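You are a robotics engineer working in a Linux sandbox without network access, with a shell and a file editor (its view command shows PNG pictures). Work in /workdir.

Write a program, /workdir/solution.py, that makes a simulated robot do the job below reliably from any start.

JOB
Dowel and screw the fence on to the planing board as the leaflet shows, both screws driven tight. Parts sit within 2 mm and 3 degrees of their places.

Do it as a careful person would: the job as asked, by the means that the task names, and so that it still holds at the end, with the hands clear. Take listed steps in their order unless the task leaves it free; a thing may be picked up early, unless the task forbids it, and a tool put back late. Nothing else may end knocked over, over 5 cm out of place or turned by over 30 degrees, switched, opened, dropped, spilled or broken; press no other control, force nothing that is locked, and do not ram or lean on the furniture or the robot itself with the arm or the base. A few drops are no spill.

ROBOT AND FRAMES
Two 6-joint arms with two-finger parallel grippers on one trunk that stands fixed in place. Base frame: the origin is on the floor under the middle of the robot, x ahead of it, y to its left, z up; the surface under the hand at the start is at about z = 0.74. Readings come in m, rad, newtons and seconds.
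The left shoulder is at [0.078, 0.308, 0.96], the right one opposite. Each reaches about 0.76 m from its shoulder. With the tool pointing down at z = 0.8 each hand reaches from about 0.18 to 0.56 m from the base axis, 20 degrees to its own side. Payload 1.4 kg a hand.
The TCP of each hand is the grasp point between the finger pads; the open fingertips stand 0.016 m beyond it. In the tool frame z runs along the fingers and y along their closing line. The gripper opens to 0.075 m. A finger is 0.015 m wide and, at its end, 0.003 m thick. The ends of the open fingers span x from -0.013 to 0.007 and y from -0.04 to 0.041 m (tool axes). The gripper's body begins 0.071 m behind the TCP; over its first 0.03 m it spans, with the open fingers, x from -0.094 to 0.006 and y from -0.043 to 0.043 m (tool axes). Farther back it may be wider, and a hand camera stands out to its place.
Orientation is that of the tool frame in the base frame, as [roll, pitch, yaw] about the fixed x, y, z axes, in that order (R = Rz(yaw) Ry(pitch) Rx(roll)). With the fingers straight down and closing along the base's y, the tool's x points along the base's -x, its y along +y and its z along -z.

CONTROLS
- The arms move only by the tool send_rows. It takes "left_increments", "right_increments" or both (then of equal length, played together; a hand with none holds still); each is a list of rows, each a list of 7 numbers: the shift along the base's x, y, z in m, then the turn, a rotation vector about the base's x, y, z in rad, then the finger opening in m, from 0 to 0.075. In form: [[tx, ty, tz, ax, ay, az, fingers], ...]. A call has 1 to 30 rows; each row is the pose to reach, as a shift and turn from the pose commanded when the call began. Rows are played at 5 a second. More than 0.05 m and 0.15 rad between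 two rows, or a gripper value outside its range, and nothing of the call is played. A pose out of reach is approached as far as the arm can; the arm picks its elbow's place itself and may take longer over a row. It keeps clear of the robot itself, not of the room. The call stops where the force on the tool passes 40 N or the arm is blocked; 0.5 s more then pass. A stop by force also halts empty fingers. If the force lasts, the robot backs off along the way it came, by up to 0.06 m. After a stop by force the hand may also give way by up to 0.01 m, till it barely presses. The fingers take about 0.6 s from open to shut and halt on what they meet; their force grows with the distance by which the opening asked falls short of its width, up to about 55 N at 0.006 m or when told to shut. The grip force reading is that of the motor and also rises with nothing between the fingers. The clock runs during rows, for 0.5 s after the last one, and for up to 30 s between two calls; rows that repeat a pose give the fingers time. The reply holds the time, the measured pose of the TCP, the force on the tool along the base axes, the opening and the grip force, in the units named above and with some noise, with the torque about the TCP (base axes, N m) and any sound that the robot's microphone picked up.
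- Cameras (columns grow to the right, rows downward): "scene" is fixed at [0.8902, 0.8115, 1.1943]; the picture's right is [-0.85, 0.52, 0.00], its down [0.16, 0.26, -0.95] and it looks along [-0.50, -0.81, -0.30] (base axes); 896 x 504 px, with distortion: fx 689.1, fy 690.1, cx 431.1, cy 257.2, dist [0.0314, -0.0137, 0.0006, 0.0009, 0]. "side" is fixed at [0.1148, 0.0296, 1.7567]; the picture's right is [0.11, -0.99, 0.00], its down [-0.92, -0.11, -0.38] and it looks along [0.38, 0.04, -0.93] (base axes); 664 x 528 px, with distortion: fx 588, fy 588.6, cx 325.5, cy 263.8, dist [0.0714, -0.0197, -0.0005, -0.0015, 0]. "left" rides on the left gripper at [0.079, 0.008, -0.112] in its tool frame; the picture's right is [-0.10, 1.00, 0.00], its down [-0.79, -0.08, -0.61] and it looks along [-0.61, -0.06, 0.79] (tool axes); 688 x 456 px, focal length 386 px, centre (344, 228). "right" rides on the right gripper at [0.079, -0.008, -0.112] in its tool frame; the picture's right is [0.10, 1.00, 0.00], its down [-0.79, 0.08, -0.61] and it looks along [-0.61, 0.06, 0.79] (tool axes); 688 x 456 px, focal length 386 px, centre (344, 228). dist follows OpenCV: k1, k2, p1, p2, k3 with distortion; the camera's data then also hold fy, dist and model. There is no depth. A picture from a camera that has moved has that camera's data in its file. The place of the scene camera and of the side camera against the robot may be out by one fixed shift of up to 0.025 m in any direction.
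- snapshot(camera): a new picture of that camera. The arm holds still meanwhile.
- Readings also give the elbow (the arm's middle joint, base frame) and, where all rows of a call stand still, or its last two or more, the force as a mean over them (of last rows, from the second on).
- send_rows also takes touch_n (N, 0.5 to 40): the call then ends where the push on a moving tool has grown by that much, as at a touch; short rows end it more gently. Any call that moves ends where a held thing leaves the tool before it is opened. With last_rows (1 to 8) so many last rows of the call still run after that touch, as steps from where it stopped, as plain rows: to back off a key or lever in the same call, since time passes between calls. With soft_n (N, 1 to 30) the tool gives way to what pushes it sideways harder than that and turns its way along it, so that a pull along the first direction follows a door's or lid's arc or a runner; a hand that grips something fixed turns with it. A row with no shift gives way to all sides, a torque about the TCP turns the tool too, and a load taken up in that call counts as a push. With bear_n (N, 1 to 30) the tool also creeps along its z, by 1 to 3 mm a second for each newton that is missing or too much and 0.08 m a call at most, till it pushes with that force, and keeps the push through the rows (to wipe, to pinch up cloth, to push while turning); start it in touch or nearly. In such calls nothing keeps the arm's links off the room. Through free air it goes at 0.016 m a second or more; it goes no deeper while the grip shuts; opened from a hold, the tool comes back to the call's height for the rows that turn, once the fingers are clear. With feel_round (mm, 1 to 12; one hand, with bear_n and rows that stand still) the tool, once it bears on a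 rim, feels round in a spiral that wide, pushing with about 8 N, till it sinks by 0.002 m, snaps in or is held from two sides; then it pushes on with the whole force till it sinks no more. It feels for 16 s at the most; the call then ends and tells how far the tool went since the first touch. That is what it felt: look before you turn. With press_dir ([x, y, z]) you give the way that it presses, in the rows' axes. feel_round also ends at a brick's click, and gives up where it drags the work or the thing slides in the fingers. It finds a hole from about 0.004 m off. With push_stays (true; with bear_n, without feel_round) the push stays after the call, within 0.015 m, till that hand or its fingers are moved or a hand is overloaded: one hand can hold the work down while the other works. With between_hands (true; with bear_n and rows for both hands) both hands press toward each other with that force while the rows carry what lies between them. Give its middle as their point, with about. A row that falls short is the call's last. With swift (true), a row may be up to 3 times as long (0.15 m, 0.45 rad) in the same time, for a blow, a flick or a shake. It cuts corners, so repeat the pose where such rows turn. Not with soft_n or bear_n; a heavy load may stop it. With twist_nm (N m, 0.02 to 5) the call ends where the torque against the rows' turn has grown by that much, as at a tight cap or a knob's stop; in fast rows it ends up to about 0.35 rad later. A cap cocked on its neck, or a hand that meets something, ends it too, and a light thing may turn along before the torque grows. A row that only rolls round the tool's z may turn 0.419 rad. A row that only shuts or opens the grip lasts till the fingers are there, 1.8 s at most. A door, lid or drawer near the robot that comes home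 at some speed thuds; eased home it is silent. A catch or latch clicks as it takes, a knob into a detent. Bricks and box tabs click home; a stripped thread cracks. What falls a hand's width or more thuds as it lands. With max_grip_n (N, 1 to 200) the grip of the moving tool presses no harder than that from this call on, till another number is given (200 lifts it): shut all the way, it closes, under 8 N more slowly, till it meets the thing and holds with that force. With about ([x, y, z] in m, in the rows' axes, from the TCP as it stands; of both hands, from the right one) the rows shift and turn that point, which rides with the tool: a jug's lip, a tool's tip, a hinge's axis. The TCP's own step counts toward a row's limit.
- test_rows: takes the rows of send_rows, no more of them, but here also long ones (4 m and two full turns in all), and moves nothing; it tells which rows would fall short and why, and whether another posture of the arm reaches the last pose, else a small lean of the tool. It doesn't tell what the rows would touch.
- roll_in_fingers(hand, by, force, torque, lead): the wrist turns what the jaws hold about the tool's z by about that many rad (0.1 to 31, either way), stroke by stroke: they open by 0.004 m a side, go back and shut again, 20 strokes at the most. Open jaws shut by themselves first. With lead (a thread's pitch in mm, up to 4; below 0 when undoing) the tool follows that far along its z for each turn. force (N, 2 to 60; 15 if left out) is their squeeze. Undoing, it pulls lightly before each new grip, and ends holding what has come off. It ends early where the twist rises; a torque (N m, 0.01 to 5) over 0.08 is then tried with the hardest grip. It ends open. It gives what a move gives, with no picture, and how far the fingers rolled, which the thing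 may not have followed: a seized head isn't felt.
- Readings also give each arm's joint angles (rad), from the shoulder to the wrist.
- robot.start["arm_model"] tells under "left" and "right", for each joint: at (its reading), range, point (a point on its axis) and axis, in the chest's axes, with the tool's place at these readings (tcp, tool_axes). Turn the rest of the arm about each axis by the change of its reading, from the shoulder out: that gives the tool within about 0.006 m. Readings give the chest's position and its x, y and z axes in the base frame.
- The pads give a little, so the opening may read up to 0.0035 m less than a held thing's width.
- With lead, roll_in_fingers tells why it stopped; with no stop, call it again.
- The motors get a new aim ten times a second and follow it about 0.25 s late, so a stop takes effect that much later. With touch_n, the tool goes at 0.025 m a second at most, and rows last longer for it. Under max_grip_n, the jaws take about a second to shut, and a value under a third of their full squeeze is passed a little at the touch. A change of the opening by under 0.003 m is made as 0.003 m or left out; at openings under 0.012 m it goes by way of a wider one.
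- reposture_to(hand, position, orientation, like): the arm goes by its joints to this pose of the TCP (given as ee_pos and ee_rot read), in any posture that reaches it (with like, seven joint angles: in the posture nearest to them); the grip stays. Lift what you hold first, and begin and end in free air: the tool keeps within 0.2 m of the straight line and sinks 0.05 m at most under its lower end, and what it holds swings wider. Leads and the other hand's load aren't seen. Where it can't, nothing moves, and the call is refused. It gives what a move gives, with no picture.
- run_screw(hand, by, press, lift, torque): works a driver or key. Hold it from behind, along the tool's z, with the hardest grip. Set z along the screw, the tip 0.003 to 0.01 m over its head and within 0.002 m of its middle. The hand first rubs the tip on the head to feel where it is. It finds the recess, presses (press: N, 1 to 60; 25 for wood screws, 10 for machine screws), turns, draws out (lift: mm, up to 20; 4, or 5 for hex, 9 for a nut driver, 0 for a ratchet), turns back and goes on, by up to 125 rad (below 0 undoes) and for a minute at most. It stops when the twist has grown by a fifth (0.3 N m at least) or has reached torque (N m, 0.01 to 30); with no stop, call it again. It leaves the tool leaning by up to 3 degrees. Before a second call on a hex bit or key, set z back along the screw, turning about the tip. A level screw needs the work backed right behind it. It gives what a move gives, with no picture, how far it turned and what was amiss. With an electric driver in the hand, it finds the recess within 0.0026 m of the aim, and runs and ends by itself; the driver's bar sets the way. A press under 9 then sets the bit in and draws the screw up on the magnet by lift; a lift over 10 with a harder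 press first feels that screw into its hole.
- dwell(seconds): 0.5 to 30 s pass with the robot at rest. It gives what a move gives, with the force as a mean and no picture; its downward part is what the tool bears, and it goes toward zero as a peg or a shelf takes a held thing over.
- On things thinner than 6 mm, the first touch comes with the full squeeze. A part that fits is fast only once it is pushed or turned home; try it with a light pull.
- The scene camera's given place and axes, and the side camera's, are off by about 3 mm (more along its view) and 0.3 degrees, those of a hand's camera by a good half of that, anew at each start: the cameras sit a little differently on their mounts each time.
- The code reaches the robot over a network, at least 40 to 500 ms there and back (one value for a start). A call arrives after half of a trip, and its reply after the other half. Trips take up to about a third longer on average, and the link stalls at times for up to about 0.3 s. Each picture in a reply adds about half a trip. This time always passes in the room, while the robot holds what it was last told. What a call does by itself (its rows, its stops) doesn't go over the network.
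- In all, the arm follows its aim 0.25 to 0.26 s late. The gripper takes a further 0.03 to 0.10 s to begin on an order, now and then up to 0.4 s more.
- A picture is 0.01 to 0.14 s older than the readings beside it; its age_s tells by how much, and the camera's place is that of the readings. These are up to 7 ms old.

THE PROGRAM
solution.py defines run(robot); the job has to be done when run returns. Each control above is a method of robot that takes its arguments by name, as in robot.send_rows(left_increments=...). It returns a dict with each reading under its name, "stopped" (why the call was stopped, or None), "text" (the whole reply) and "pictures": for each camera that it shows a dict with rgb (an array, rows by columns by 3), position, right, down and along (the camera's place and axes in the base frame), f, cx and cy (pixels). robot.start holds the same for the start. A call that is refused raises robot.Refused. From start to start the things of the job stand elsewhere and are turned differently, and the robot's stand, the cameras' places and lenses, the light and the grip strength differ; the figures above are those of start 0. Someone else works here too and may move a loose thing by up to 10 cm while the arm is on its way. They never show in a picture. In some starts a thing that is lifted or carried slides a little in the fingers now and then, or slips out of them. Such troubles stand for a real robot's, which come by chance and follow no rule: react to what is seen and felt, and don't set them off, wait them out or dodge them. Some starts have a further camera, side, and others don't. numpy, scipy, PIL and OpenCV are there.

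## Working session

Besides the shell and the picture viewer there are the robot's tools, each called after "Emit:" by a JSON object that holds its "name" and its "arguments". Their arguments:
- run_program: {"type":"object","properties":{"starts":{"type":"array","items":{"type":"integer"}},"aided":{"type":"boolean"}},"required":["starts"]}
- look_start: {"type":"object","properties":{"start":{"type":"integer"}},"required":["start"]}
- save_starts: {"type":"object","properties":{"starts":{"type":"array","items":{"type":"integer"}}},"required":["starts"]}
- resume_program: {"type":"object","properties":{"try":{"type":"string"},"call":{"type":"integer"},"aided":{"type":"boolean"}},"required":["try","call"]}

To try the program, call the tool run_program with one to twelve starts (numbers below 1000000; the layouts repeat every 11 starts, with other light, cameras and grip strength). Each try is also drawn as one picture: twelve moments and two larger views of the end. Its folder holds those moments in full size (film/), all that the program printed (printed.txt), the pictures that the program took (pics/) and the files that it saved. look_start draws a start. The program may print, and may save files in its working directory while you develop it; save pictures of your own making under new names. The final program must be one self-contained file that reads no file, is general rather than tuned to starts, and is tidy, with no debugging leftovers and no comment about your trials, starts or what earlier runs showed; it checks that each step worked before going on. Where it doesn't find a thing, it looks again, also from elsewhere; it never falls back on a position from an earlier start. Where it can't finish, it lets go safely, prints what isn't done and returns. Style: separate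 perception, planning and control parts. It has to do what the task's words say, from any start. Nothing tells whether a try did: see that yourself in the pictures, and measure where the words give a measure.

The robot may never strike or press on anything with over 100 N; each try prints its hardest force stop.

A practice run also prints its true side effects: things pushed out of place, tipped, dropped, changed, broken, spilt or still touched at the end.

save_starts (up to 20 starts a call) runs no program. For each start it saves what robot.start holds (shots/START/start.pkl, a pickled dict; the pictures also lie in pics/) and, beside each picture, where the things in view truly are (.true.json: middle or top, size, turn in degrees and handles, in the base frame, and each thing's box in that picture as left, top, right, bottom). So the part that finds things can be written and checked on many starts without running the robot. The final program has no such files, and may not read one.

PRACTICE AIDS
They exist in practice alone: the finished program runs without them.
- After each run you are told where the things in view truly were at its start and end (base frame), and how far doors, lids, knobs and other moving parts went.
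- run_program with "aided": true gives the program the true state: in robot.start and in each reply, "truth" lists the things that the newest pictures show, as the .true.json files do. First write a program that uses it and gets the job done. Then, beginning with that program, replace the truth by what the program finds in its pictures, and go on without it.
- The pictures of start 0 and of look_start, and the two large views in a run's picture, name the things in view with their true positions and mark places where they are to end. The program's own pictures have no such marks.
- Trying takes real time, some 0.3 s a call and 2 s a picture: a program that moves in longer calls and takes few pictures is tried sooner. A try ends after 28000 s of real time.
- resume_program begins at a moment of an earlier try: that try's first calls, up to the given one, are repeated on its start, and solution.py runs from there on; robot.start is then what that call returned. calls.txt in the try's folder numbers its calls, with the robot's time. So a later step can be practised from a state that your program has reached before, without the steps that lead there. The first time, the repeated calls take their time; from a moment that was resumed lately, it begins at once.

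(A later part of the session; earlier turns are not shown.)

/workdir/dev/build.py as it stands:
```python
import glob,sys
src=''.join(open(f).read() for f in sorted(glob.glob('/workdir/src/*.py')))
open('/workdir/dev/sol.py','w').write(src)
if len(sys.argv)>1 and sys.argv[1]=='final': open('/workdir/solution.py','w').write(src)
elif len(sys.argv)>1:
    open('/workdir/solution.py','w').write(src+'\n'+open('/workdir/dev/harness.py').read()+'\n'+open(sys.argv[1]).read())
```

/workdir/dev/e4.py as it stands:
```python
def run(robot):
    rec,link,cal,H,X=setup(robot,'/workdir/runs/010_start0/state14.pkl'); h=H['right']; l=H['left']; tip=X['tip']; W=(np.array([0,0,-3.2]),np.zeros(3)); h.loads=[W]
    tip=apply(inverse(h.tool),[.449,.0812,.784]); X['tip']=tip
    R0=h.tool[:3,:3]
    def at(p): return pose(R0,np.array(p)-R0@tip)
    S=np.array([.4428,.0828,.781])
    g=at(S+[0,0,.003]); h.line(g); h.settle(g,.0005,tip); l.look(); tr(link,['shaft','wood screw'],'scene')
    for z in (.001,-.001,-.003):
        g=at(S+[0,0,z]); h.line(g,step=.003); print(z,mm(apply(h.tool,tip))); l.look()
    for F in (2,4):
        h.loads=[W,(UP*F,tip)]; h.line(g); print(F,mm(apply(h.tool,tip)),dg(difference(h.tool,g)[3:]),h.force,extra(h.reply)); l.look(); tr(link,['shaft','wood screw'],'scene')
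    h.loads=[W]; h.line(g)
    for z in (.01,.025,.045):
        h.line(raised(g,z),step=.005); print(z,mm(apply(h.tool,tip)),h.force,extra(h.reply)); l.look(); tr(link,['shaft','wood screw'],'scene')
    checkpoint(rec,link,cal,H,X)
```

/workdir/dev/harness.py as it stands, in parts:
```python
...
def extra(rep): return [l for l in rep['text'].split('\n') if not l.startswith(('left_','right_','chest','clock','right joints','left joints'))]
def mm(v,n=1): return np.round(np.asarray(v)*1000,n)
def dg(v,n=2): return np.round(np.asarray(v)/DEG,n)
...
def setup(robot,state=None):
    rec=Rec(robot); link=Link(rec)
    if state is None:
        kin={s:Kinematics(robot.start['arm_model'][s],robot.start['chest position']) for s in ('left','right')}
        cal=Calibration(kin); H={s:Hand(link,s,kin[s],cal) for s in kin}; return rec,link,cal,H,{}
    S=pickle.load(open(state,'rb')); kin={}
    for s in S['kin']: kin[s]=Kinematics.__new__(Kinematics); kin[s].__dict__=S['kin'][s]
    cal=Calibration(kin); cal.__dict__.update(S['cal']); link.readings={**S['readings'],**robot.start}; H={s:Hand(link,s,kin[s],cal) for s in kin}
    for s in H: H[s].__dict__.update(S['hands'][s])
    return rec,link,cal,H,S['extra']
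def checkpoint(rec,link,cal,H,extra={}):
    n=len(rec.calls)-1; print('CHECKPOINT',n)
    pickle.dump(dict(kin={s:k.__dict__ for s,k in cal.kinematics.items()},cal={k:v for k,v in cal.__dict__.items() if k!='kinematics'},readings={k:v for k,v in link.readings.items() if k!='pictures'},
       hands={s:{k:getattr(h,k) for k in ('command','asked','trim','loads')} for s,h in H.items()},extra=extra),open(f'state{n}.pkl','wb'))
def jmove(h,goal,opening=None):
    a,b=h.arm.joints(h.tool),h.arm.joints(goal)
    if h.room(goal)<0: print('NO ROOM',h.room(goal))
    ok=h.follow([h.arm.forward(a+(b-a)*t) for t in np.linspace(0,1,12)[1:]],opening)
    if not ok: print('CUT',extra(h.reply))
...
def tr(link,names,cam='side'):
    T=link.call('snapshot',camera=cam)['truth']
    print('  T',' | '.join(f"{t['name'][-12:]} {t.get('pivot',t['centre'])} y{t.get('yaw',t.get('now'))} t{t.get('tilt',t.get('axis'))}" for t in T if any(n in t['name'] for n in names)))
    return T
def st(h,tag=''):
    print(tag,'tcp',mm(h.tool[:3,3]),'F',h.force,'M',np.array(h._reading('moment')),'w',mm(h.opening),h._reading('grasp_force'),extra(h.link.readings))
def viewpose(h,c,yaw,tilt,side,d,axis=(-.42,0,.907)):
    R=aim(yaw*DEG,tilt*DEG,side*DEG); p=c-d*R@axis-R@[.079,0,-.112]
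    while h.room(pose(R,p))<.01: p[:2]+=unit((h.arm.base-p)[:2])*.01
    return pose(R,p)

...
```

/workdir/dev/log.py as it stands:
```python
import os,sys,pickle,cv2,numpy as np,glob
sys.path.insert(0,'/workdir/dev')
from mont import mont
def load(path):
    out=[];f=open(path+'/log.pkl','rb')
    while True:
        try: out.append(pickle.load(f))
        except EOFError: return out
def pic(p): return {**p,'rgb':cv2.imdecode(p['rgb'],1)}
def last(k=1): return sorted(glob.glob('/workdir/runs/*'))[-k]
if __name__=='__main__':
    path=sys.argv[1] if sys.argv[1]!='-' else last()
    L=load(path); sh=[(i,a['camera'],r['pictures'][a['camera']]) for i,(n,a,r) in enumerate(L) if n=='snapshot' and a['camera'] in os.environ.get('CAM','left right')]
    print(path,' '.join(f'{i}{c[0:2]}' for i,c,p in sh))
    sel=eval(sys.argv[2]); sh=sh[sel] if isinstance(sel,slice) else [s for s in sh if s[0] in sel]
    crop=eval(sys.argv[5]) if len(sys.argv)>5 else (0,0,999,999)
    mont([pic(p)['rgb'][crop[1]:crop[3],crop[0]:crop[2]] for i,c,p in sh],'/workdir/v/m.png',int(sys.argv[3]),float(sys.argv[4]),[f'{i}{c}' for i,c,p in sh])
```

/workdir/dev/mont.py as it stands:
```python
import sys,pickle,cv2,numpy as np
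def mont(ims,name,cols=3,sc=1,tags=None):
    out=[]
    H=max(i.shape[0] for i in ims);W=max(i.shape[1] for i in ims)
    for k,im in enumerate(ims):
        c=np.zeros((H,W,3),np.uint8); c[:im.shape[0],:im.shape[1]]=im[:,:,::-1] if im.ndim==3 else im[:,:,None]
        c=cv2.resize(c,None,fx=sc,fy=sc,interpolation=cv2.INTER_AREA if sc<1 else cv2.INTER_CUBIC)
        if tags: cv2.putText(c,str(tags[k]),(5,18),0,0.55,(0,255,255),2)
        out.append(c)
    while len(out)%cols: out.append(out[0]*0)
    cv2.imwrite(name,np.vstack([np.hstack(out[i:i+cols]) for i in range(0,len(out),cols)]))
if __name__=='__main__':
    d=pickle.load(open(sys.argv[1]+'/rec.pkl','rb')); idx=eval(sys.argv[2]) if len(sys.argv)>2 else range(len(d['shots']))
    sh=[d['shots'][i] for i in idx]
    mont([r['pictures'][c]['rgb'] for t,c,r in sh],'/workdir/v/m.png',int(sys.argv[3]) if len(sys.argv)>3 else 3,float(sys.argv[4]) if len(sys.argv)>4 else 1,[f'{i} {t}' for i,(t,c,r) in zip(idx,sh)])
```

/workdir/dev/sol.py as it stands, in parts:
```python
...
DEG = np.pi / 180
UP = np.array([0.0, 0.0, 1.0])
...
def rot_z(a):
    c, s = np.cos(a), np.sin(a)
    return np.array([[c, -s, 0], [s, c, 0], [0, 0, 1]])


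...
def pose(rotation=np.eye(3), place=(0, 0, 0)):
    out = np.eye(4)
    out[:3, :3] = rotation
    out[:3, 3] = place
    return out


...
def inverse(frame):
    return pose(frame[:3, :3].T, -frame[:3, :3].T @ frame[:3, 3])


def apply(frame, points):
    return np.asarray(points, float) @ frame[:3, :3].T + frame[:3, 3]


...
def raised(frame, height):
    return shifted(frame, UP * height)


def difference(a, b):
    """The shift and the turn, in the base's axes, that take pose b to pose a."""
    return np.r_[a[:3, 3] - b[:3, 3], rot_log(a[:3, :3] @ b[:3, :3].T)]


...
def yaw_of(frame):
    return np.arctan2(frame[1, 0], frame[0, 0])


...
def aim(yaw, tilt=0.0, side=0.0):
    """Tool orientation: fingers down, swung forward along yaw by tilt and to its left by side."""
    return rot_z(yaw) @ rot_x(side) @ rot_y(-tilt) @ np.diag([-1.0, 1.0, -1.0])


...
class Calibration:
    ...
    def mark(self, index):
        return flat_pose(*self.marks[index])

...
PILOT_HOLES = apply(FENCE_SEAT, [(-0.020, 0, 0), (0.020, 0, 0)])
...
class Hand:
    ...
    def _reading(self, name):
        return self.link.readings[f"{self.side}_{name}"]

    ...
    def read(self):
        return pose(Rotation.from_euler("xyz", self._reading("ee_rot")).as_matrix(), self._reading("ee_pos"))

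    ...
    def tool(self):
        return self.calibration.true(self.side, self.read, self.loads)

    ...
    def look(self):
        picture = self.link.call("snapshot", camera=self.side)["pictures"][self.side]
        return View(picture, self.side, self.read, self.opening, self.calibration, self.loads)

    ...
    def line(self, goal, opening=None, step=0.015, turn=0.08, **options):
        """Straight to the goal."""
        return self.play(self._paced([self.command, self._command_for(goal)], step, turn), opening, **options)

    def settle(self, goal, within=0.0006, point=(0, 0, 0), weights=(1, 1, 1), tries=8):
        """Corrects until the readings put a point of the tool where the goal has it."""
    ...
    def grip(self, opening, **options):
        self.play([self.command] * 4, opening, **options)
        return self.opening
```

Emit:
{"name": "resume_program", "arguments": {"try": "010_start0", "call": 14, "aided": true}}

```text
start 0: the program ran to its end; ended at 70 s after 33 calls; force stops 0; side effects: none; picture: runs/011_start0/film.png
truly, at the start (base frame, m): rebated birch bed middle [0.449, -0.182, 0.752], turned 95.0 degrees; walnut fence middle [0.638, 0.02, 0.751], turned -179.0 degrees; wooden dowel middle [0.609, -0.084, 0.744], turned 139.0 degrees; wooden dowel middle [0.605, 0.083, 0.744], turned 42.0 degrees; wood screw middle [0.443, 0.083, 0.763], turned 11.0 degrees; wood screw middle [0.473, 0.088, 0.763], turned 11.0 degrees; walnut peg middle [0.405, 0.321, 0.765], turned 90.0 degrees; walnut peg middle [0.405, 0.289, 0.765], turned 90.0 degrees; walnut peg middle [0.405, 0.257, 0.765], turned 90.0 degrees; peg block middle [0.405, 0.273, 0.751], turned -90.0 degrees; electric cross screwdriver middle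 [0.567, -0.371, 0.899], turned 0.0 degrees; walnut peg middle [0.405, 0.225, 0.765], turned 90.0 degrees; way bar (green end pushed in: it drives in; red: o middle [0.567, -0.376, 0.848], slid to 0.005 (shut -0.005, open 0.005); electric cross screwdriver shaft middle [0.567, -0.37, 0.795], turned to 0.0 degrees (shut 0.0, open 360.0); cross screwdriver middle [0.651, -0.37, 0.841], turned 0.0 degrees; tool block middle [0.61, -0.37, 0.775], turned 0.0 degrees
truly, at the end (base frame, m): rebated birch bed middle [0.449, -0.182, 0.752], turned 95.0 degrees; walnut fence middle [0.638, 0.02, 0.751], turned -179.0 degrees; wooden dowel middle [0.609, -0.084, 0.744], turned 139.0 degrees; wooden dowel middle [0.605, 0.083, 0.744], turned 42.0 degrees; wood screw middle [0.443, 0.083, 0.763], turned 11.0 degrees; wood screw middle [0.473, 0.088, 0.763], turned 11.0 degrees; screw stand middle [0.429, 0.079, 0.756], turned 11.0 degrees; electric cross screwdriver middle [0.567, -0.371, 0.899], turned 0.0 degrees; way bar (green end pushed in: it drives in; red: o middle [0.567, -0.376, 0.848], slid to 0.005 (shut -0.005, open 0.005); walnut peg middle [0.405, 0.225, 0.765], turned 90.0 degrees; electric cross screwdriver shaft middle [0.567, -0.37, 0.795], turned to 0.0 degrees (shut 0.0, open 360.0); slotted stile middle [0.525, 0.16, 0.756], turned 1.0 degrees; walnut peg middle [0.405, 0.257, 0.765], turned 90.0 degrees; cross screwdriver middle [0.651, -0.37, 0.841], turned 0.0 degrees; peg block middle [0.405, 0.273, 0.751], turned -90.0 degrees; tool block middle [0.61, -0.37, 0.775], turned 0.0 degrees
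truly, parts that move: way bar (green end pushed in: it drives in; red: o slides from -5 (shut) to 5 (open) mm: 5 at the start, 5 to 5 on the way, 5 at the end; electric cross screwdriver shaft turns from 0 (shut) to 360 (open) degrees: 0 at the start, 0 to 0 on the way, 0 at the end
  T wood screw [0.443, 0.083, 0.763] y11.0 t2 | wood screw [0.473, 0.088, 0.763] y11.0 t2 | driver shaft [0.568, -0.37, 0.746] y0.0 t[0.0, -0.01, 1.0]
0.001 [442.3  81.9 780.8]
-0.001 [441.6  82.3 779.6]
-0.003 [441.4  82.9 776.8]
2 [428.7  55.8 743.6] [-3.96  2.   -0.05] [0.2 0.8 0.7] []
  T wood screw [0.443, 0.083, 0.763] y11.0 t2 | wood screw [0.473, 0.088, 0.763] y11.0 t2 | driver shaft [0.568, -0.37, 0.746] y0.0 t[0.0, -0.01, 1.0]
4 [411.1  22.5 706. ] [-8.45  4.55 -0.06] [0.  0.3 0.5] []
  T wood screw [0.443, 0.083, 0.763] y11.0 t2 | wood screw [0.473, 0.088, 0.763] y11.0 t2 | driver shaft [0.568, -0.37, 0.746] y0.0 t[0.0, -0.01, 1.0]
0.01 [443.8  79.8 782.9] [-2.   1.  -1.9] []
  T wood screw [0.443, 0.083, 0.763] y11.0 t2 | wood screw [0.473, 0.088, 0.763] y11.0 t2 | driver shaft [0.568, -0.37, 0.746] y0.0 t[0.0, -0.01, 1.0]
0.025 [444.5  79.8 799.5] [ 1.7 -0.1  0.5] []
  T wood screw [0.443, 0.083, 0.763] y11.0 t2 | wood screw [0.473, 0.088, 0.763] y11.0 t2 | driver shaft [0.568, -0.37, 0.746] y0.0 t[0.0, -0.01, 1.0]
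0.045 [444.2  79.9 820.2] [-0.9  0.3 -0.7] []
  T wood screw [0.443, 0.083, 0.763] y11.0 t2 | wood screw [0.473, 0.088, 0.763] y11.0 t2 | driver shaft [0.568, -0.37, 0.746] y0.0 t[0.0, -0.01, 1.0]
CHECKPOINT 33
```

```bash
cd /workdir; python3 dev/log.py - "slice(0,20)" 5 2.2 "(290,170,420,330)"; cat runs/011*/calls.txt | head -20
```

```text
/workdir/runs/011_start0 10le 13le 15le 17le 19le 22le 26le 29le 32le
1 1.9 s send_rows
2 2.3 s snapshot
3 4.8 s send_rows
4 5.2 s snapshot
5 8.5 s send_rows
6 8.9 s snapshot
7 12.3 s send_rows
8 12.8 s snapshot
9 18.3 s send_rows
10 19.4 s send_rows
11 20.0 s snapshot
12 23.1 s send_rows
13 27.6 s send_rows
14 28.0 s snapshot
15 32.9 s send_rows
16 38.0 s send_rows
17 39.3 s send_rows
18 40.3 s send_rows
19 41.5 s send_rows
20 42.6 s send_rows
```

View /workdir/v/m.png

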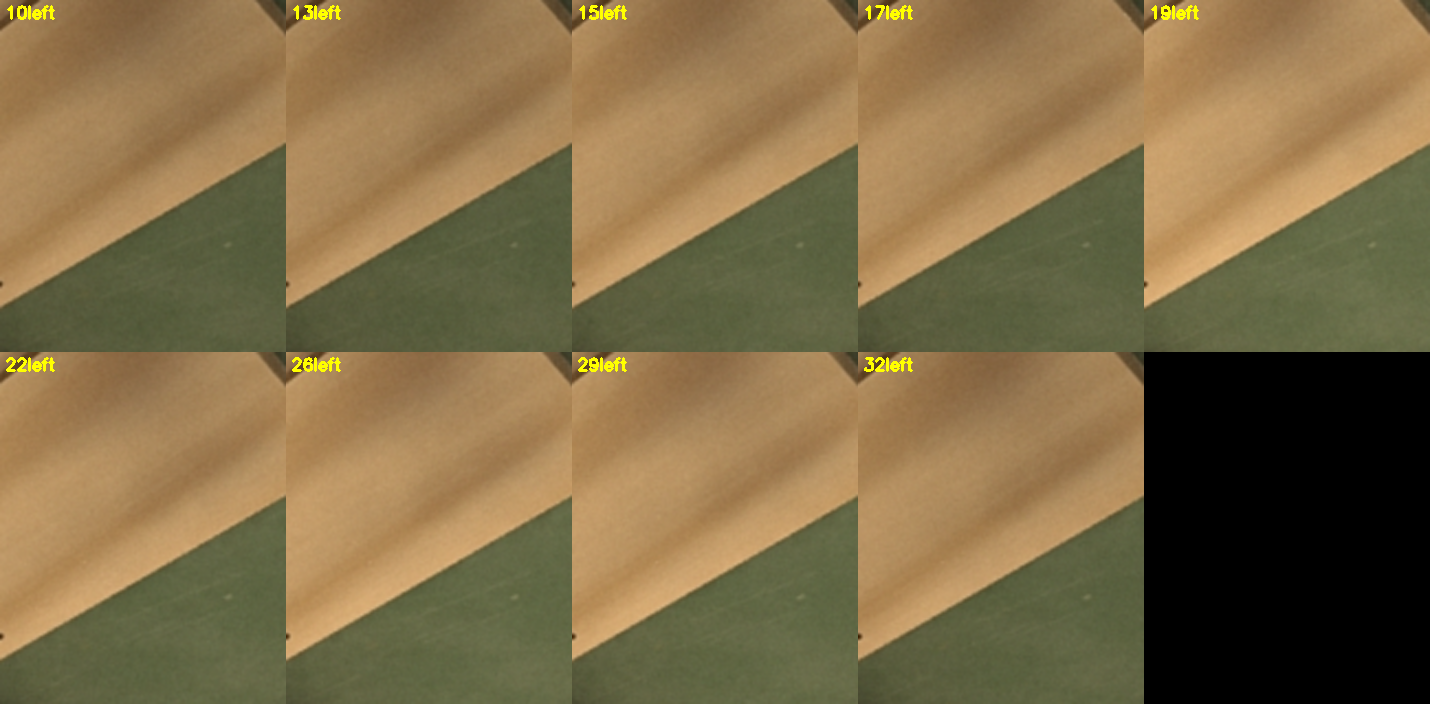

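```bash
cd /workdir; python3 - <<'E'
s=open('dev/harness.py').read()
s=s.replace("n=len(rec.calls)-1; print('CHECKPOINT',n)","n=len(rec.calls)-1+getattr(rec,'__dict__').get('base',0); print('CHECKPOINT',n)")
s=s.replace("    S=pickle.load(open(state,'rb')); kin={}","    S=pickle.load(open(state,'rb')); kin={}; rec.base=int(state.split('state')[-1][:-4])")
open('dev/harness.py','w').write(s)
E
cp runs/010_start0/state14.pkl runs/010_start0/state56.pkl; sed -i 's/state14/state56/' dev/e4.py; python3 dev/build.py dev/e4.py; sed -n 54,58p runs/010_start0/calls.txt
```

```text
54 89.1 s send_rows
55 89.5 s snapshot
56 90.2 s snapshot
57 92.3 s send_rows
58 92.7 s snapshot
```

Emit:
{"name": "resume_program", "arguments": {"try": "010_start0", "call": 56, "aided": true}}

```text
start 0: the program ran to its end; ended at 125 s after 33 calls; force stops 0; side effects: planing tools power is still touched; picture: runs/012_start0/film.png
truly, at the start (base frame, m): rebated birch bed middle [0.449, -0.182, 0.752], turned 95.0 degrees; walnut fence middle [0.638, 0.02, 0.751], turned -179.0 degrees; wooden dowel middle [0.609, -0.084, 0.744], turned 139.0 degrees; wooden dowel middle [0.605, 0.083, 0.744], turned 42.0 degrees; wood screw middle [0.443, 0.083, 0.763], turned 11.0 degrees; wood screw middle [0.473, 0.088, 0.763], turned 11.0 degrees; walnut peg middle [0.405, 0.321, 0.765], turned 90.0 degrees; walnut peg middle [0.405, 0.289, 0.765], turned 90.0 degrees; walnut peg middle [0.405, 0.257, 0.765], turned 90.0 degrees; peg block middle [0.405, 0.273, 0.751], turned -90.0 degrees; electric cross screwdriver middle [0.567, -0.371, 0.899], turned 0.0 degrees; walnut peg middle [0.405, 0.225, 0.765], turned 90.0 degrees; way bar (green end pushed in: it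 drives in; red: o middle [0.567, -0.376, 0.848], slid to 0.005 (shut -0.005, open 0.005); electric cross screwdriver shaft middle [0.567, -0.37, 0.795], turned to 0.0 degrees (shut 0.0, open 360.0); cross screwdriver middle [0.651, -0.37, 0.841], turned 0.0 degrees; tool block middle [0.61, -0.37, 0.775], turned 0.0 degrees
truly, at the end (base frame, m): rebated birch bed middle [0.449, -0.182, 0.752], turned 95.0 degrees; walnut fence middle [0.638, 0.02, 0.751], turned -179.0 degrees; wooden dowel middle [0.609, -0.084, 0.744], turned 139.0 degrees; wooden dowel middle [0.605, 0.083, 0.744], turned 42.0 degrees; wood screw middle [0.44, 0.081, 0.8], turned -47.0 degrees; wood screw middle [0.47, 0.087, 0.763], turned 11.0 degrees; electric cross screwdriver middle [0.439, 0.084, 0.969], turned 40.0 degrees; way bar (green end pushed in: it drives in; red: o middle [0.443, 0.079, 0.918], slid to 0.005 (shut -0.005, open 0.005); screw stand middle [0.426, 0.078, 0.756], turned 11.0 degrees; electric cross screwdriver shaft middle [0.44, 0.082, 0.865], turned to -0.2 degrees (shut 0.0, open 360.0); walnut peg middle [0.405, 0.225, 0.765], turned 90.0 degrees; walnut peg middle [0.405, 0.257, 0.765], turned 90.0 degrees; peg block middle [0.405, 0.273, 0.751], turned -90.0 degrees; slotted stile middle [0.525, 0.16, 0.756], turned 1.0 degrees; walnut peg middle [0.405, 0.289, 0.765], turned 90.0 degrees; walnut peg middle [0.405, 0.321, 0.765], turned 90.0 degrees
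truly, parts that move: way bar (green end pushed in: it drives in; red: o slides from -5 (shut) to 5 (open) mm: 5 at the start, 5 to 5 on the way, 5 at the end; electric cross screwdriver shaft turns from 0 (shut) to 360 (open) degrees: 0 at the start, -0.3 to 0 on the way, -0.2 at the end
  T wood screw [0.442, 0.083, 0.763] y-2.0 t4 | wood screw [0.471, 0.089, 0.763] y13.0 t4 | driver shaft [0.443, 0.081, 0.781] y-0.3 t[-0.01, 0.01, 1.0]
0.001 [442.6  82.4 783.3]
-0.001 [443.2  83.4 783.2]
-0.003 [443.7  83.5 783.1]
2 [444.2  84.6 783.4] [ 0.31 -0.57  0.15] [-0.4 -0.4  0.5] []
  T wood screw [0.443, 0.083, 0.763] y-7.0 t1 | wood screw [0.472, 0.089, 0.763] y13.0 t4 | driver shaft [0.443, 0.083, 0.78] y-0.3 t[-0.02, 0.01, 1.0]
4 [445.1  86.1 784.1] [ 0.5  -0.8   0.15] [-0.4 -0.7  2.8] []
  T wood screw [0.443, 0.083, 0.763] y-13.0 t1 | wood screw [0.472, 0.089, 0.763] y13.0 t4 | driver shaft [0.444, 0.083, 0.78] y-0.2 t[-0.02, 0.01, 1.0]
0.01 [440.9  80.8 782.8] [ 0.   0.3 -5.6] []
  T wood screw [0.441, 0.081, 0.765] y-49.0 t3 | wood screw [0.47, 0.087, 0.763] y11.0 t3 | driver shaft [0.44, 0.081, 0.78] y-0.2 t[-0.01, 0.01, 1.0]
0.025 [440.5  79.9 797.9] [-1.1 -0.9 -5.5] []
  T wood screw [0.44, 0.081, 0.78] y-47.0 t2 | wood screw [0.47, 0.087, 0.763] y11.0 t2 | driver shaft [0.439, 0.08, 0.796] y-0.2 t[-0.01, 0.02, 1.0]
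0.045 [440.2  81.9 817.9] [ 0.4 -0.4 -3.9] []
  T wood screw [0.44, 0.081, 0.8] y-47.0 t1 | wood screw [0.47, 0.087, 0.763] y11.0 t2 | driver shaft [0.44, 0.082, 0.816] y-0.2 t[-0.01, 0.02, 1.0]
CHECKPOINT 89
```

```bash
cd /workdir; python3 dev/log.py - "slice(0,20)" 5 2.2 "(290,170,420,330)"
```

```text
/workdir/runs/012_start0 10le 13le 15le 17le 19le 22le 26le 29le 32le
```

View /workdir/v/m.png

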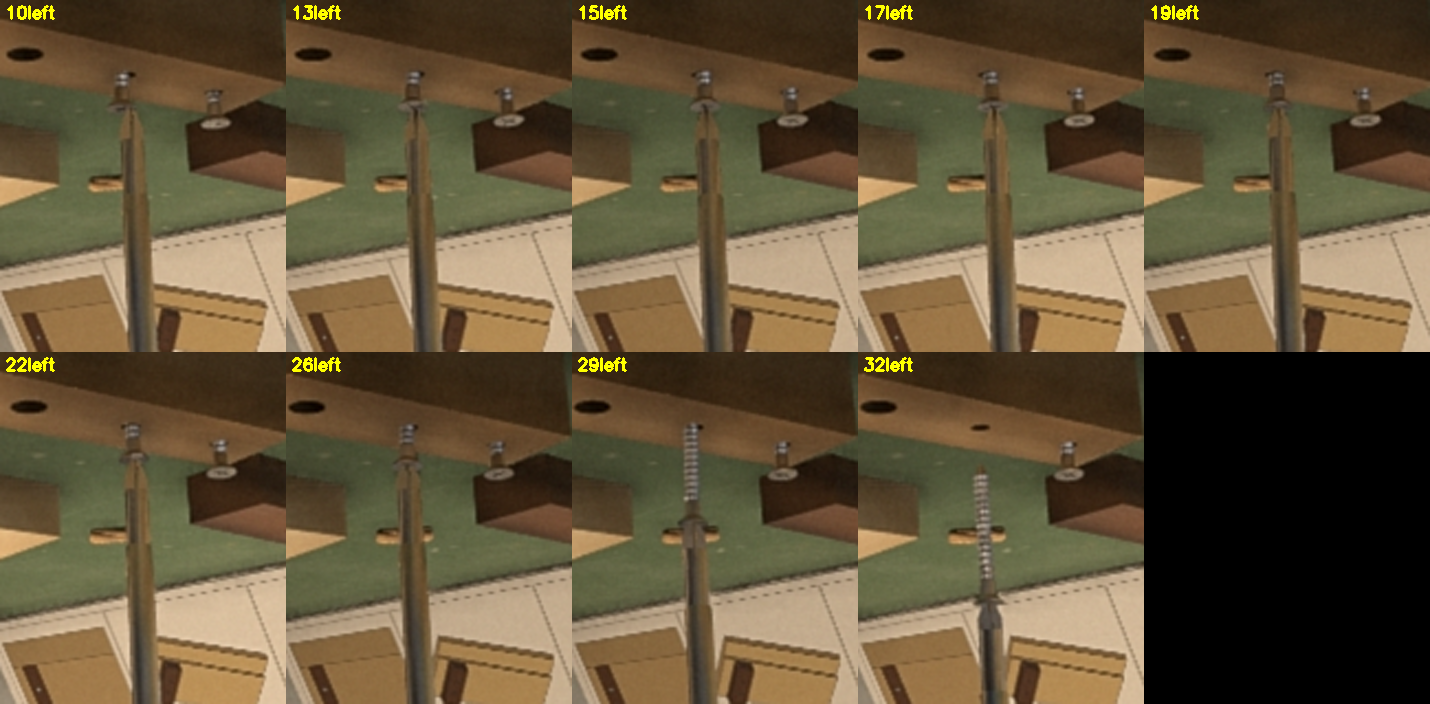

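```bash
cd /workdir; cat > dev/e5.py <<'E'
def run(robot):
    rec,link,cal,H,X=setup(robot,'/workdir/runs/012_start0/state89.pkl'); h=H['right']; l=H['left']; tip=X['tip']; W=(np.array([0,0,-3.2]),np.zeros(3)); h.loads=[W]
    R0=rot_z(-35*DEG)@h.tool[:3,:3]
    def at(p): return pose(R0,np.array(p)-R0@tip)
    P=apply(cal.mark(0),PILOT_HOLES[0]); print(P)
    jmove(h,raised(h.tool,.02)); jmove(h,at(P+[0,0,.06])); jmove(l,viewpose(l,P+[0,0,.02],-60,45,0,.22,(-.6,0,.8)))
    g=at(P+[0,0,.042]); h.line(g); h.settle(g,.0005,tip)
    T=tr(link,['shaft','wood screw'],'scene'); l.look()
    s=min([t for t in T if 'wood screw' in t['name']],key=lambda t:t['centre'][1]); sh=[t for t in T if 'shaft' in t['name']][0]
    tip=apply(inverse(h.tool),np.array(s['centre'])-.018*np.array(sh['axis'])); X['tip2']=tip
    g=at(P+[0,0,.004]); h.line(g); h.settle(g,.0005,tip); l.look(); tr(link,['shaft','wood screw'],'scene')
    checkpoint(rec,link,cal,H,X)
    for z in (.001,-.002):
        g=at(P+[0,0,z]); h.line(g,step=.003); print(z,mm(apply(h.tool,tip))); l.look()
    for F in (3,6,9,12,16,20,20,25):
        h.loads=[W,(UP*F,tip)]; g=at([*P[:2],apply(h.tool,tip)[2]-.001]); h.line(g,step=.02); print(F,mm(apply(h.tool,tip)),dg(difference(h.tool,g)[3:]),h.force,h._reading('moment'),link.readings['clock'],extra(h.reply)); l.look(); tr(link,['shaft','wood screw','bed'],'scene')
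    h.loads=[W]; h.line(g)
    h.line(raised(g,.03)); l.look(); tr(link,['shaft','wood screw','bed'],'scene')
E
python3 dev/build.py dev/e5.py
```

```text
(no output)
```

Emit:
{"name": "resume_program", "arguments": {"try": "012_start0", "call": 89, "aided": true}}

```text
start 0: the program ran to its end; ended at 194 s after 56 calls; force stops 1, the hardest at 40 N; side effects: planing tools power is still touched; picture: runs/013_start0/film.png
truly, at the start (base frame, m): rebated birch bed middle [0.449, -0.182, 0.752], turned 95.0 degrees; walnut fence middle [0.638, 0.02, 0.751], turned -179.0 degrees; wooden dowel middle [0.609, -0.084, 0.744], turned 139.0 degrees; wooden dowel middle [0.605, 0.083, 0.744], turned 42.0 degrees; wood screw middle [0.443, 0.083, 0.763], turned 11.0 degrees; wood screw middle [0.473, 0.088, 0.763], turned 11.0 degrees; walnut peg middle [0.405, 0.321, 0.765], turned 90.0 degrees; walnut peg middle [0.405, 0.289, 0.765], turned 90.0 degrees; walnut peg middle [0.405, 0.257, 0.765], turned 90.0 degrees; peg block middle [0.405, 0.273, 0.751], turned -90.0 degrees; electric cross screwdriver middle [0.567, -0.371, 0.899], turned 0.0 degrees; walnut peg middle [0.405, 0.225, 0.765], turned 90.0 degrees; way bar (green end pushed in: it drives in; red: o middle [0.567, -0.376, 0.848], slid to 0.005 (shut -0.005, open 0.005); electric cross screwdriver shaft middle [0.567, -0.37, 0.795], turned to 0.0 degrees (shut 0.0, open 360.0); cross screwdriver middle [0.651, -0.37, 0.841], turned 0.0 degrees; tool block middle [0.61, -0.37, 0.775], turned 0.0 degrees
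truly, at the end (base frame, m): rebated birch bed middle [0.449, -0.182, 0.752], turned 95.0 degrees; walnut fence middle [0.638, 0.02, 0.751], turned -179.0 degrees; wooden dowel middle [0.609, -0.084, 0.744], turned 139.0 degrees; wooden dowel middle [0.605, 0.083, 0.744], turned 42.0 degrees; wood screw middle [0.459, -0.265, 0.779], turned -88.0 degrees; wood screw middle [0.47, 0.087, 0.763], turned 11.0 degrees; electric cross screwdriver middle [0.454, -0.262, 0.949], turned 6.0 degrees; way bar (green end pushed in: it drives in; red: o middle [0.435, -0.27, 0.903], slid to 0.005 (shut -0.005, open 0.005); electric cross screwdriver shaft middle [0.413, -0.268, 0.854], turned to -7752.5 degrees (shut 0.0, open 360.0); cross screwdriver middle [0.652, -0.37, 0.841], turned 0.0 degrees; tool block middle [0.61, -0.37, 0.775], turned 0.0 degrees; screw stand middle [0.426, 0.078, 0.756], turned 11.0 degrees; slotted stile middle [0.525, 0.16, 0.756], turned 1.0 degrees; walnut peg middle [0.405, 0.225, 0.765], turned 90.0 degrees; planing board leaflet middle [0.857, -0.189, 0.873], turned -93.0 degrees; walnut peg middle [0.405, 0.257, 0.765], turned 90.0 degrees
truly, parts that move: way bar (green end pushed in: it drives in; red: o slides from -5 (shut) to 5 (open) mm: 5 at the start, 5 to 5 on the way, 5 at the end; electric cross screwdriver shaft turns from 0 (shut) to 360 (open) degrees: 0 at the start, -7752.5 to 0 on the way, -7752.5 at the end
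.087, 0.763] y11.0 t2 | driver shaft [0.454, -0.265, 0.796] y-410.6 t[-0.01, 0.0, 1.0]
9 [ 455.8 -262.8  764.4] [0.37 0.99 0.7 ] [-1.2  0.9  8.3] [0.13, 0.45, -0.02] 166.4 []
  T ed birch bed [0.449, -0.182, 0.752] y95.0 t180 | wood screw [0.46, -0.265, 0.779] y-88.0 t7 | wood screw [0.47, 0.087, 0.763] y11.0 t2 | driver shaft [0.395, -0.265, 0.756] y-948.9 t[0.18, 0.01, 0.98]
12 [ 400.  -266.3  726.2] [-0.21  9.88  0.63] [-1.3  0.3  3.2] [0.05, 0.13, 0.03] 169.2 []
  T ed birch bed [0.449, -0.182, 0.752] y95.0 t180 | wood screw [0.46, -0.265, 0.779] y-88.0 t7 | wood screw [0.47, 0.087, 0.763] y11.0 t2 | driver shaft [0.394, -0.265, 0.756] y-1151.8 t[0.18, 0.01, 0.98]
16 [ 441.2 -243.7  719.6] [3.12 3.19 1.3 ] [-1.   1.9 14.5] [0.41, 0.69, -0.11] 173.0 []
  T ed birch bed [0.449, -0.182, 0.752] y95.0 t180 | wood screw [0.46, -0.265, 0.779] y-88.0 t7 | wood screw [0.47, 0.087, 0.763] y11.0 t2 | driver shaft [0.396, -0.24, 0.756] y-3424.4 t[0.27, -0.05, 0.96]
20 [ 454.2 -212.6  727.4] [7.89 1.29 2.47] [-1.4  0.5  2.2] [-0.02, 0.3, 0.09] 176.5 ['stops so far: 1', 'stopped in row 4 (right hand): the arm was blocked; the commanded pose is now the measured one']
  T ed birch bed [0.449, -0.182, 0.752] y95.0 t180 | wood screw [0.46, -0.265, 0.779] y-88.0 t7 | wood screw [0.47, 0.087, 0.763] y11.0 t2 | driver shaft [0.398, -0.225, 0.756] y-5166.4 t[0.27, -0.1, 0.96]
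20 [ 456.6 -210.4  724.5] [8.19 1.68 2.51] [-0.5  0.5  2.4] [0.07, 0.33, 0.03] 180.9 ['stops so far: 2', 'stopped in row 9 (right hand): the arm was blocked; the commanded pose is now the measured one']
  T ed birch bed [0.449, -0.182, 0.752] y95.0 t180 | wood screw [0.46, -0.265, 0.779] y-88.0 t7 | wood screw [0.47, 0.087, 0.763] y11.0 t2 | driver shaft [0.395, -0.223, 0.756] y-6481.7 t[0.31, -0.1, 0.95]
25 [ 265.7 -295.1  636.3] [-3.31 28.7  -3.13] [ 1.1  0.  -3.2] [-0.04, -0.13, -0.06] 186.1 ['stops so far: 3, the hardest at 40 N', 'stopped in row 11 (right hand): the force on the tool passed its limit at 40 N (the readings are from after the stop); the commanded pose is now the measured one']
  T ed birch bed [0.449, -0.182, 0.752] y95.0 t180 | wood screw [0.459, -0.265, 0.779] y-88.0 t8 | wood screw [0.47, 0.087, 0.763] y11.0 t2 | driver shaft [0.218, -0.294, 0.717] y-7752.5 t[0.81, 0.05, 0.59]
  T ed birch bed [0.449, -0.182, 0.752] y95.0 t180 | wood screw [0.459, -0.265, 0.779] y-88.0 t8 | wood screw [0.47, 0.087, 0.763] y11.0 t2 | driver shaft [0.393, -0.271, 0.809] y-7752.5 t[0.4, 0.05, 0.91]
```

```bash
cd /workdir; python3 dev/log.py - "slice(0,20)" 7 1.4 "(270,110,430,330)"
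```

```text
/workdir/runs/013_start0 13le 23le 26le 28le 30le 33le 36le 39le 42le 45le 48le 51le 55le
```

View /workdir/v/m.png

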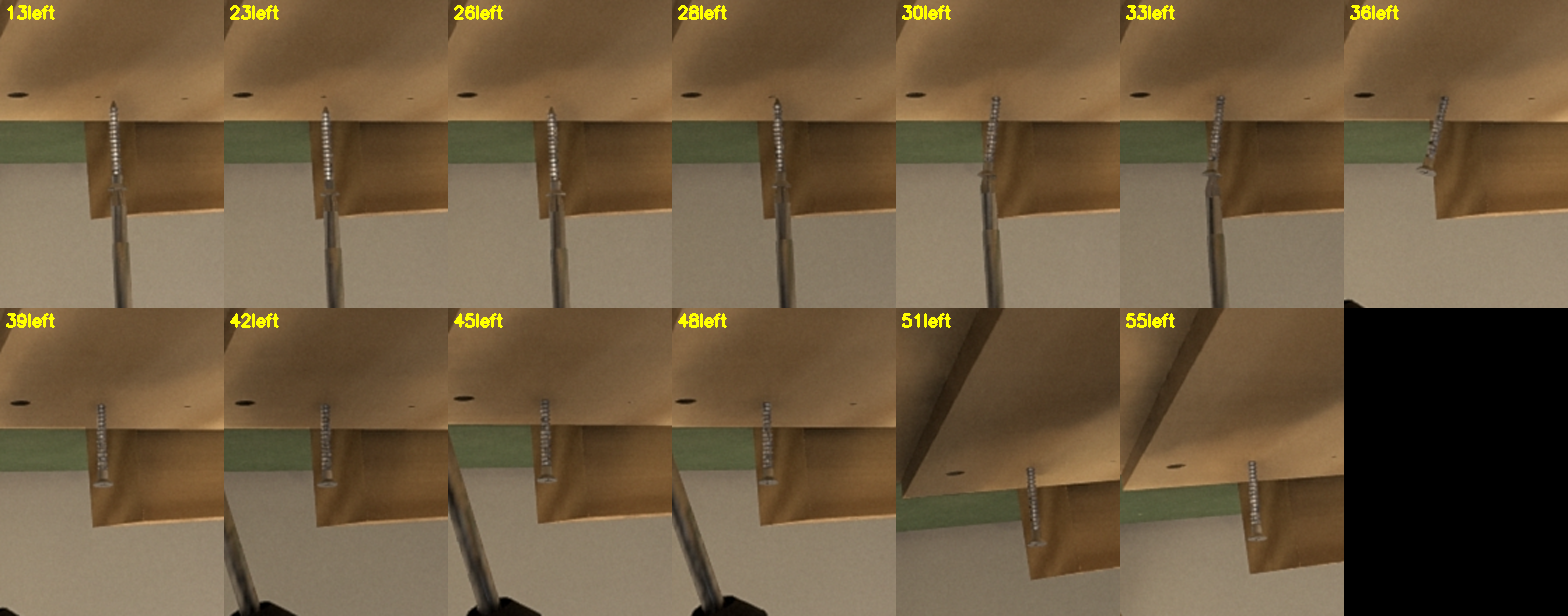

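```bash
cd /workdir; head -c 2500 runs/013_start0/printed.txt; cat >> dev/harness.py <<'E'
TIPS=np.array([[.0065,0,.017],[-.002,0,.017]])
def pinch(R,p):
    """lowest fingertip corner at p"""
    c=TIPS[np.argmin((TIPS@R.T)[:,2])]; return pose(R,np.array(p)-R@c),c
def land(h,g,c,F=2):
    h.line(raised(g,.003)); h.settle(raised(g,.003),.0008,c); h.loads=[(UP*F,c)]; h.line(g,step=.004); print('  landed',mm(apply(h.tool,c)-apply(g,c)),h.force)
E
cat > dev/e6.py <<'E'
def run(robot):
    rec,link,cal,H,X=setup(robot,'/workdir/runs/009_start0/state19.pkl'); h=H['right']; l=H['left']; B=cal.mark(0)
    g,c=pinch(aim(49*DEG,35*DEG),[.609,-.084,.74])
    jmove(h,raised(g,.06),.03); h.look(); land(h,g,c); h.look(); h.grip(0); st(h,'grip'); h.look(); h.loads=[]; h.line(raised(g,.07)); h.look(); tr(link,['dowel'],'scene')
    by=yaw_of(B); P=apply(B,[-.02,0,.024])
    g,c=pinch(aim(by,35*DEG),P); jmove(h,raised(g,.04)); land(h,g,c,1); h.grip(.02); h.look(); h.loads=[]; h.line(raised(g,.05)); tr(link,['dowel'],'scene')
    jmove(h,viewpose(h,P,10,0,0,.22),.05); h.look()
    checkpoint(rec,link,cal,H,X)
    g,c=pinch(aim(by,58*DEG),apply(B,[-.028,0,.024])); jmove(h,raised(g,.03),.025); h.look(); land(h,g,c); h.look(); h.grip(0); st(h,'grip'); h.look()
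    T=tr(link,['dowel'],'scene'); d=min([t for t in T if 'dowel' in t['name']],key=lambda t:t['centre'][0])
    X['dowel']=inverse(h.tool)@pose(B[:3,:3],[*d['centre'][:2],.768]); print(X['dowel'])
    h.loads=[]; h.line(raised(g,.06)); h.look(); tr(link,['dowel'],'scene')
    checkpoint(rec,link,cal,H,X)
E
python3 dev/build.py dev/e6.py
```

```text
[ 0.4617 -0.2662  0.764 ]
  T wood screw [0.465, -0.263, 0.784] y-82.0 t2 | wood screw [0.47, 0.087, 0.763] y11.0 t2 | driver shaft [0.465, -0.263, 0.8] y-0.2 t[-0.03, 0.0, 1.0]
  T wood screw [0.461, -0.265, 0.786] y-82.0 t1 | wood screw [0.47, 0.087, 0.763] y11.0 t2 | driver shaft [0.46, -0.265, 0.802] y-0.2 t[-0.02, 0.0, 1.0]
CHECKPOINT 113
0.001 [ 462.2 -265.6  767.6]
-0.002 [ 463.  -264.9  763.8]
3 [ 456.9 -266.2  761.3] [0.01 0.88 0.38] [ 0.9  0.9 -0.6] [0.03, 0.05, 0.0] 160.7 []
  T ed birch bed [0.449, -0.182, 0.752] y95.0 t180 | wood screw [0.458, -0.266, 0.779] y-87.0 t12 | wood screw [0.47, 0.087, 0.763] y11.0 t2 | driver shaft [0.454, -0.266, 0.795] y-0.2 t[0.0, 0.0, 1.0]
6 [ 459.2 -266.4  764.2] [-0.01  0.38  0.28] [-1.1 -0.5  4.1] [0.02, 0.3, -0.02] 163.6 []
  T ed birch bed [0.449, -0.182, 0.752] y95.0 t180 | wood screw [0.458, -0.266, 0.779] y-84.0 t13 | wood screw [0.47, 0.087, 0.763] y11.0 t2 | driver shaft [0.454, -0.265, 0.796] y-410.6 t[-0.01, 0.0, 1.0]
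9 [ 455.8 -262.8  764.4] [0.37 0.99 0.7 ] [-1.2  0.9  8.3] [0.13, 0.45, -0.02] 166.4 []
  T ed birch bed [0.449, -0.182, 0.752] y95.0 t180 | wood screw [0.46, -0.265, 0.779] y-88.0 t7 | wood screw [0.47, 0.087, 0.763] y11.0 t2 | driver shaft [0.395, -0.265, 0.756] y-948.9 t[0.18, 0.01, 0.98]
12 [ 400.  -266.3  726.2] [-0.21  9.88  0.63] [-1.3  0.3  3.2] [0.05, 0.13, 0.03] 169.2 []
  T ed birch bed [0.449, -0.182, 0.752] y95.0 t180 | wood screw [0.46, -0.265, 0.779] y-88.0 t7 | wood screw [0.47, 0.087, 0.763] y11.0 t2 | driver shaft [0.394, -0.265, 0.756] y-1151.8 t[0.18, 0.01, 0.98]
16 [ 441.2 -243.7  719.6] [3.12 3.19 1.3 ] [-1.   1.9 14.5] [0.41, 0.69, -0.11] 173.0 []
  T ed birch bed [0.449, -0.182, 0.752] y95.0 t180 | wood screw [0.46, -0.265, 0.779] y-88.0 t7 | wood screw [0.47, 0.087, 0.763] y11.0 t2 | driver shaft [0.396, -0.24, 0.756] y-3424.4 t[0.27, -0.05, 0.96]
20 [ 454.2 -212.6  727.4] [7.89 1.29 2.47] [-1.4  0.5  2.2] [-0.02, 0.3, 0.09] 176.5 ['stops so far: 1', 'stopped in row 4 (right hand): the arm was blocked; the commanded pose is now the measured one']
  T ed birch bed [0.449, -0.182, 0.752] y95.0 t180 | wood screw [0.46, -0.265, 0.779] y-88.0 t7 | wood screw [0.47, 0.087, 0.763] y11.0 t2 | driver shaft [0.398, -0.225, 0.756] y-5166.4 t[0.27, -0.1, 0.96]
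20 [ 456.6 -210.4  724.5] [8.19 1.68 2.51] [-0.5  0.5  2.4] [0.07, 0.33, 0.03] 180.9 ['stops so far: 2', 'stopped in row 9 (right hand): the arm was blocked; the commanded pose is now the measured one']
  T ed birch b
```

Emit:
{"name": "resume_program", "arguments": {"try": "009_start0", "call": 19, "aided": true}}

```text
start 0: the program ran to its end; ended at 101 s after 44 calls; force stops 0; side effects: none; picture: runs/014_start0/film.png
truly, at the start (base frame, m): rebated birch bed middle [0.449, -0.182, 0.752], turned 95.0 degrees; walnut fence middle [0.638, 0.02, 0.751], turned -179.0 degrees; wooden dowel middle [0.609, -0.084, 0.744], turned 139.0 degrees; wooden dowel middle [0.605, 0.083, 0.744], turned 42.0 degrees; wood screw middle [0.443, 0.083, 0.763], turned 11.0 degrees; wood screw middle [0.473, 0.088, 0.763], turned 11.0 degrees; walnut peg middle [0.405, 0.321, 0.765], turned 90.0 degrees; walnut peg middle [0.405, 0.289, 0.765], turned 90.0 degrees; walnut peg middle [0.405, 0.257, 0.765], turned 90.0 degrees; peg block middle [0.405, 0.273, 0.751], turned -90.0 degrees; electric cross screwdriver middle [0.567, -0.371, 0.899], turned 0.0 degrees; walnut peg middle [0.405, 0.225, 0.765], turned 90.0 degrees; way bar (green end pushed in: it drives in; red: o middle [0.567, -0.376, 0.848], slid to 0.005 (shut -0.005, open 0.005); electric cross screwdriver shaft middle [0.567, -0.37, 0.795], turned to 0.0 degrees (shut 0.0, open 360.0); cross screwdriver middle [0.651, -0.37, 0.841], turned 0.0 degrees; tool block middle [0.61, -0.37, 0.775], turned 0.0 degrees
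truly, at the end (base frame, m): rebated birch bed middle [0.449, -0.182, 0.752], turned 95.0 degrees; walnut fence middle [0.638, 0.02, 0.751], turned -179.0 degrees; wooden dowel middle [0.451, -0.184, 0.768], turned 74.0 degrees; wooden dowel middle [0.605, 0.083, 0.744], turned 42.0 degrees; wood screw middle [0.443, 0.083, 0.763], turned 11.0 degrees; wood screw middle [0.473, 0.088, 0.763], turned 11.0 degrees; walnut peg middle [0.405, 0.321, 0.765], turned 90.0 degrees; walnut peg middle [0.405, 0.289, 0.765], turned 90.0 degrees; walnut peg middle [0.405, 0.257, 0.765], turned 90.0 degrees; electric cross screwdriver shaft middle [0.567, -0.37, 0.795], turned to 0.0 degrees (shut 0.0, open 360.0); peg block middle [0.405, 0.273, 0.751], turned -90.0 degrees; way bar (green end pushed in: it drives in; red: o middle [0.567, -0.376, 0.848], slid to 0.005 (shut -0.005, open 0.005); walnut peg middle [0.405, 0.225, 0.765], turned 90.0 degrees; electric cross screwdriver middle [0.567, -0.371, 0.899], turned 0.0 degrees; tool block middle [0.61, -0.37, 0.775], turned 0.0 degrees; screw stand middle [0.429, 0.079, 0.756], turned 11.0 degrees
truly, parts that move: way bar (green end pushed in: it drives in; red: o slides from -5 (shut) to 5 (open) mm: 5 at the start, 5 to 5 on the way, 5 at the end; electric cross screwdriver shaft turns from 0 (shut) to 360 (open) degrees: 0 at the start, 0 to 0 on the way, 0 at the end
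  landed [-2.7 -0.6 -0.5] [ 1.6 -1.2  3.5]
grip tcp [603.2 -88.  757.1] F [-0.4 -0.7  3.7] M [-0.02 -0.03  0.01] w 6.5 55.0 []
  T wooden dowel [0.614, -0.085, 0.812] y-45.0 t91 | wooden dowel [0.605, 0.083, 0.744] y42.0 t90
  landed [-2.1 -0.7  0.4] [-0.7  0.2  1.3]
  T wooden dowel [0.431, -0.187, 0.768] y-85.0 t90 | wooden dowel [0.605, 0.083, 0.744] y42.0 t90
CHECKPOINT 51
  landed [-0.9  1.1 -0.5] [-1.6  0.4  0.1]
grip tcp [ 408.8 -184.5  778. ] F [-0.7  0.1  2.2] M [ 0.   -0.02  0.03] w 0.0 39.6 []
  T wooden dowel [0.451, -0.184, 0.768] y74.0 t90 | wooden dowel [0.605, 0.083, 0.744] y42.0 t90
[[-0.5322 -0.0006 -0.8466 -0.0139]
 [-0.0008  1.     -0.0002 -0.0034]
 [ 0.8466  0.0006 -0.5322  0.041 ]
 [ 0.      0.      0.      1.    ]]
  T wooden dowel [0.451, -0.184, 0.768] y74.0 t90 | wooden dowel [0.605, 0.083, 0.744] y42.0 t90
CHECKPOINT 63
```

```bash
cd /workdir; python3 dev/log.py - "slice(0,20)" 5 1.5 "(240,80,460,300)"
```

```text
/workdir/runs/014_start0 2ri 13ri 15ri 17ri 28ri 32ri 34ri 38ri 40ri 43ri
```

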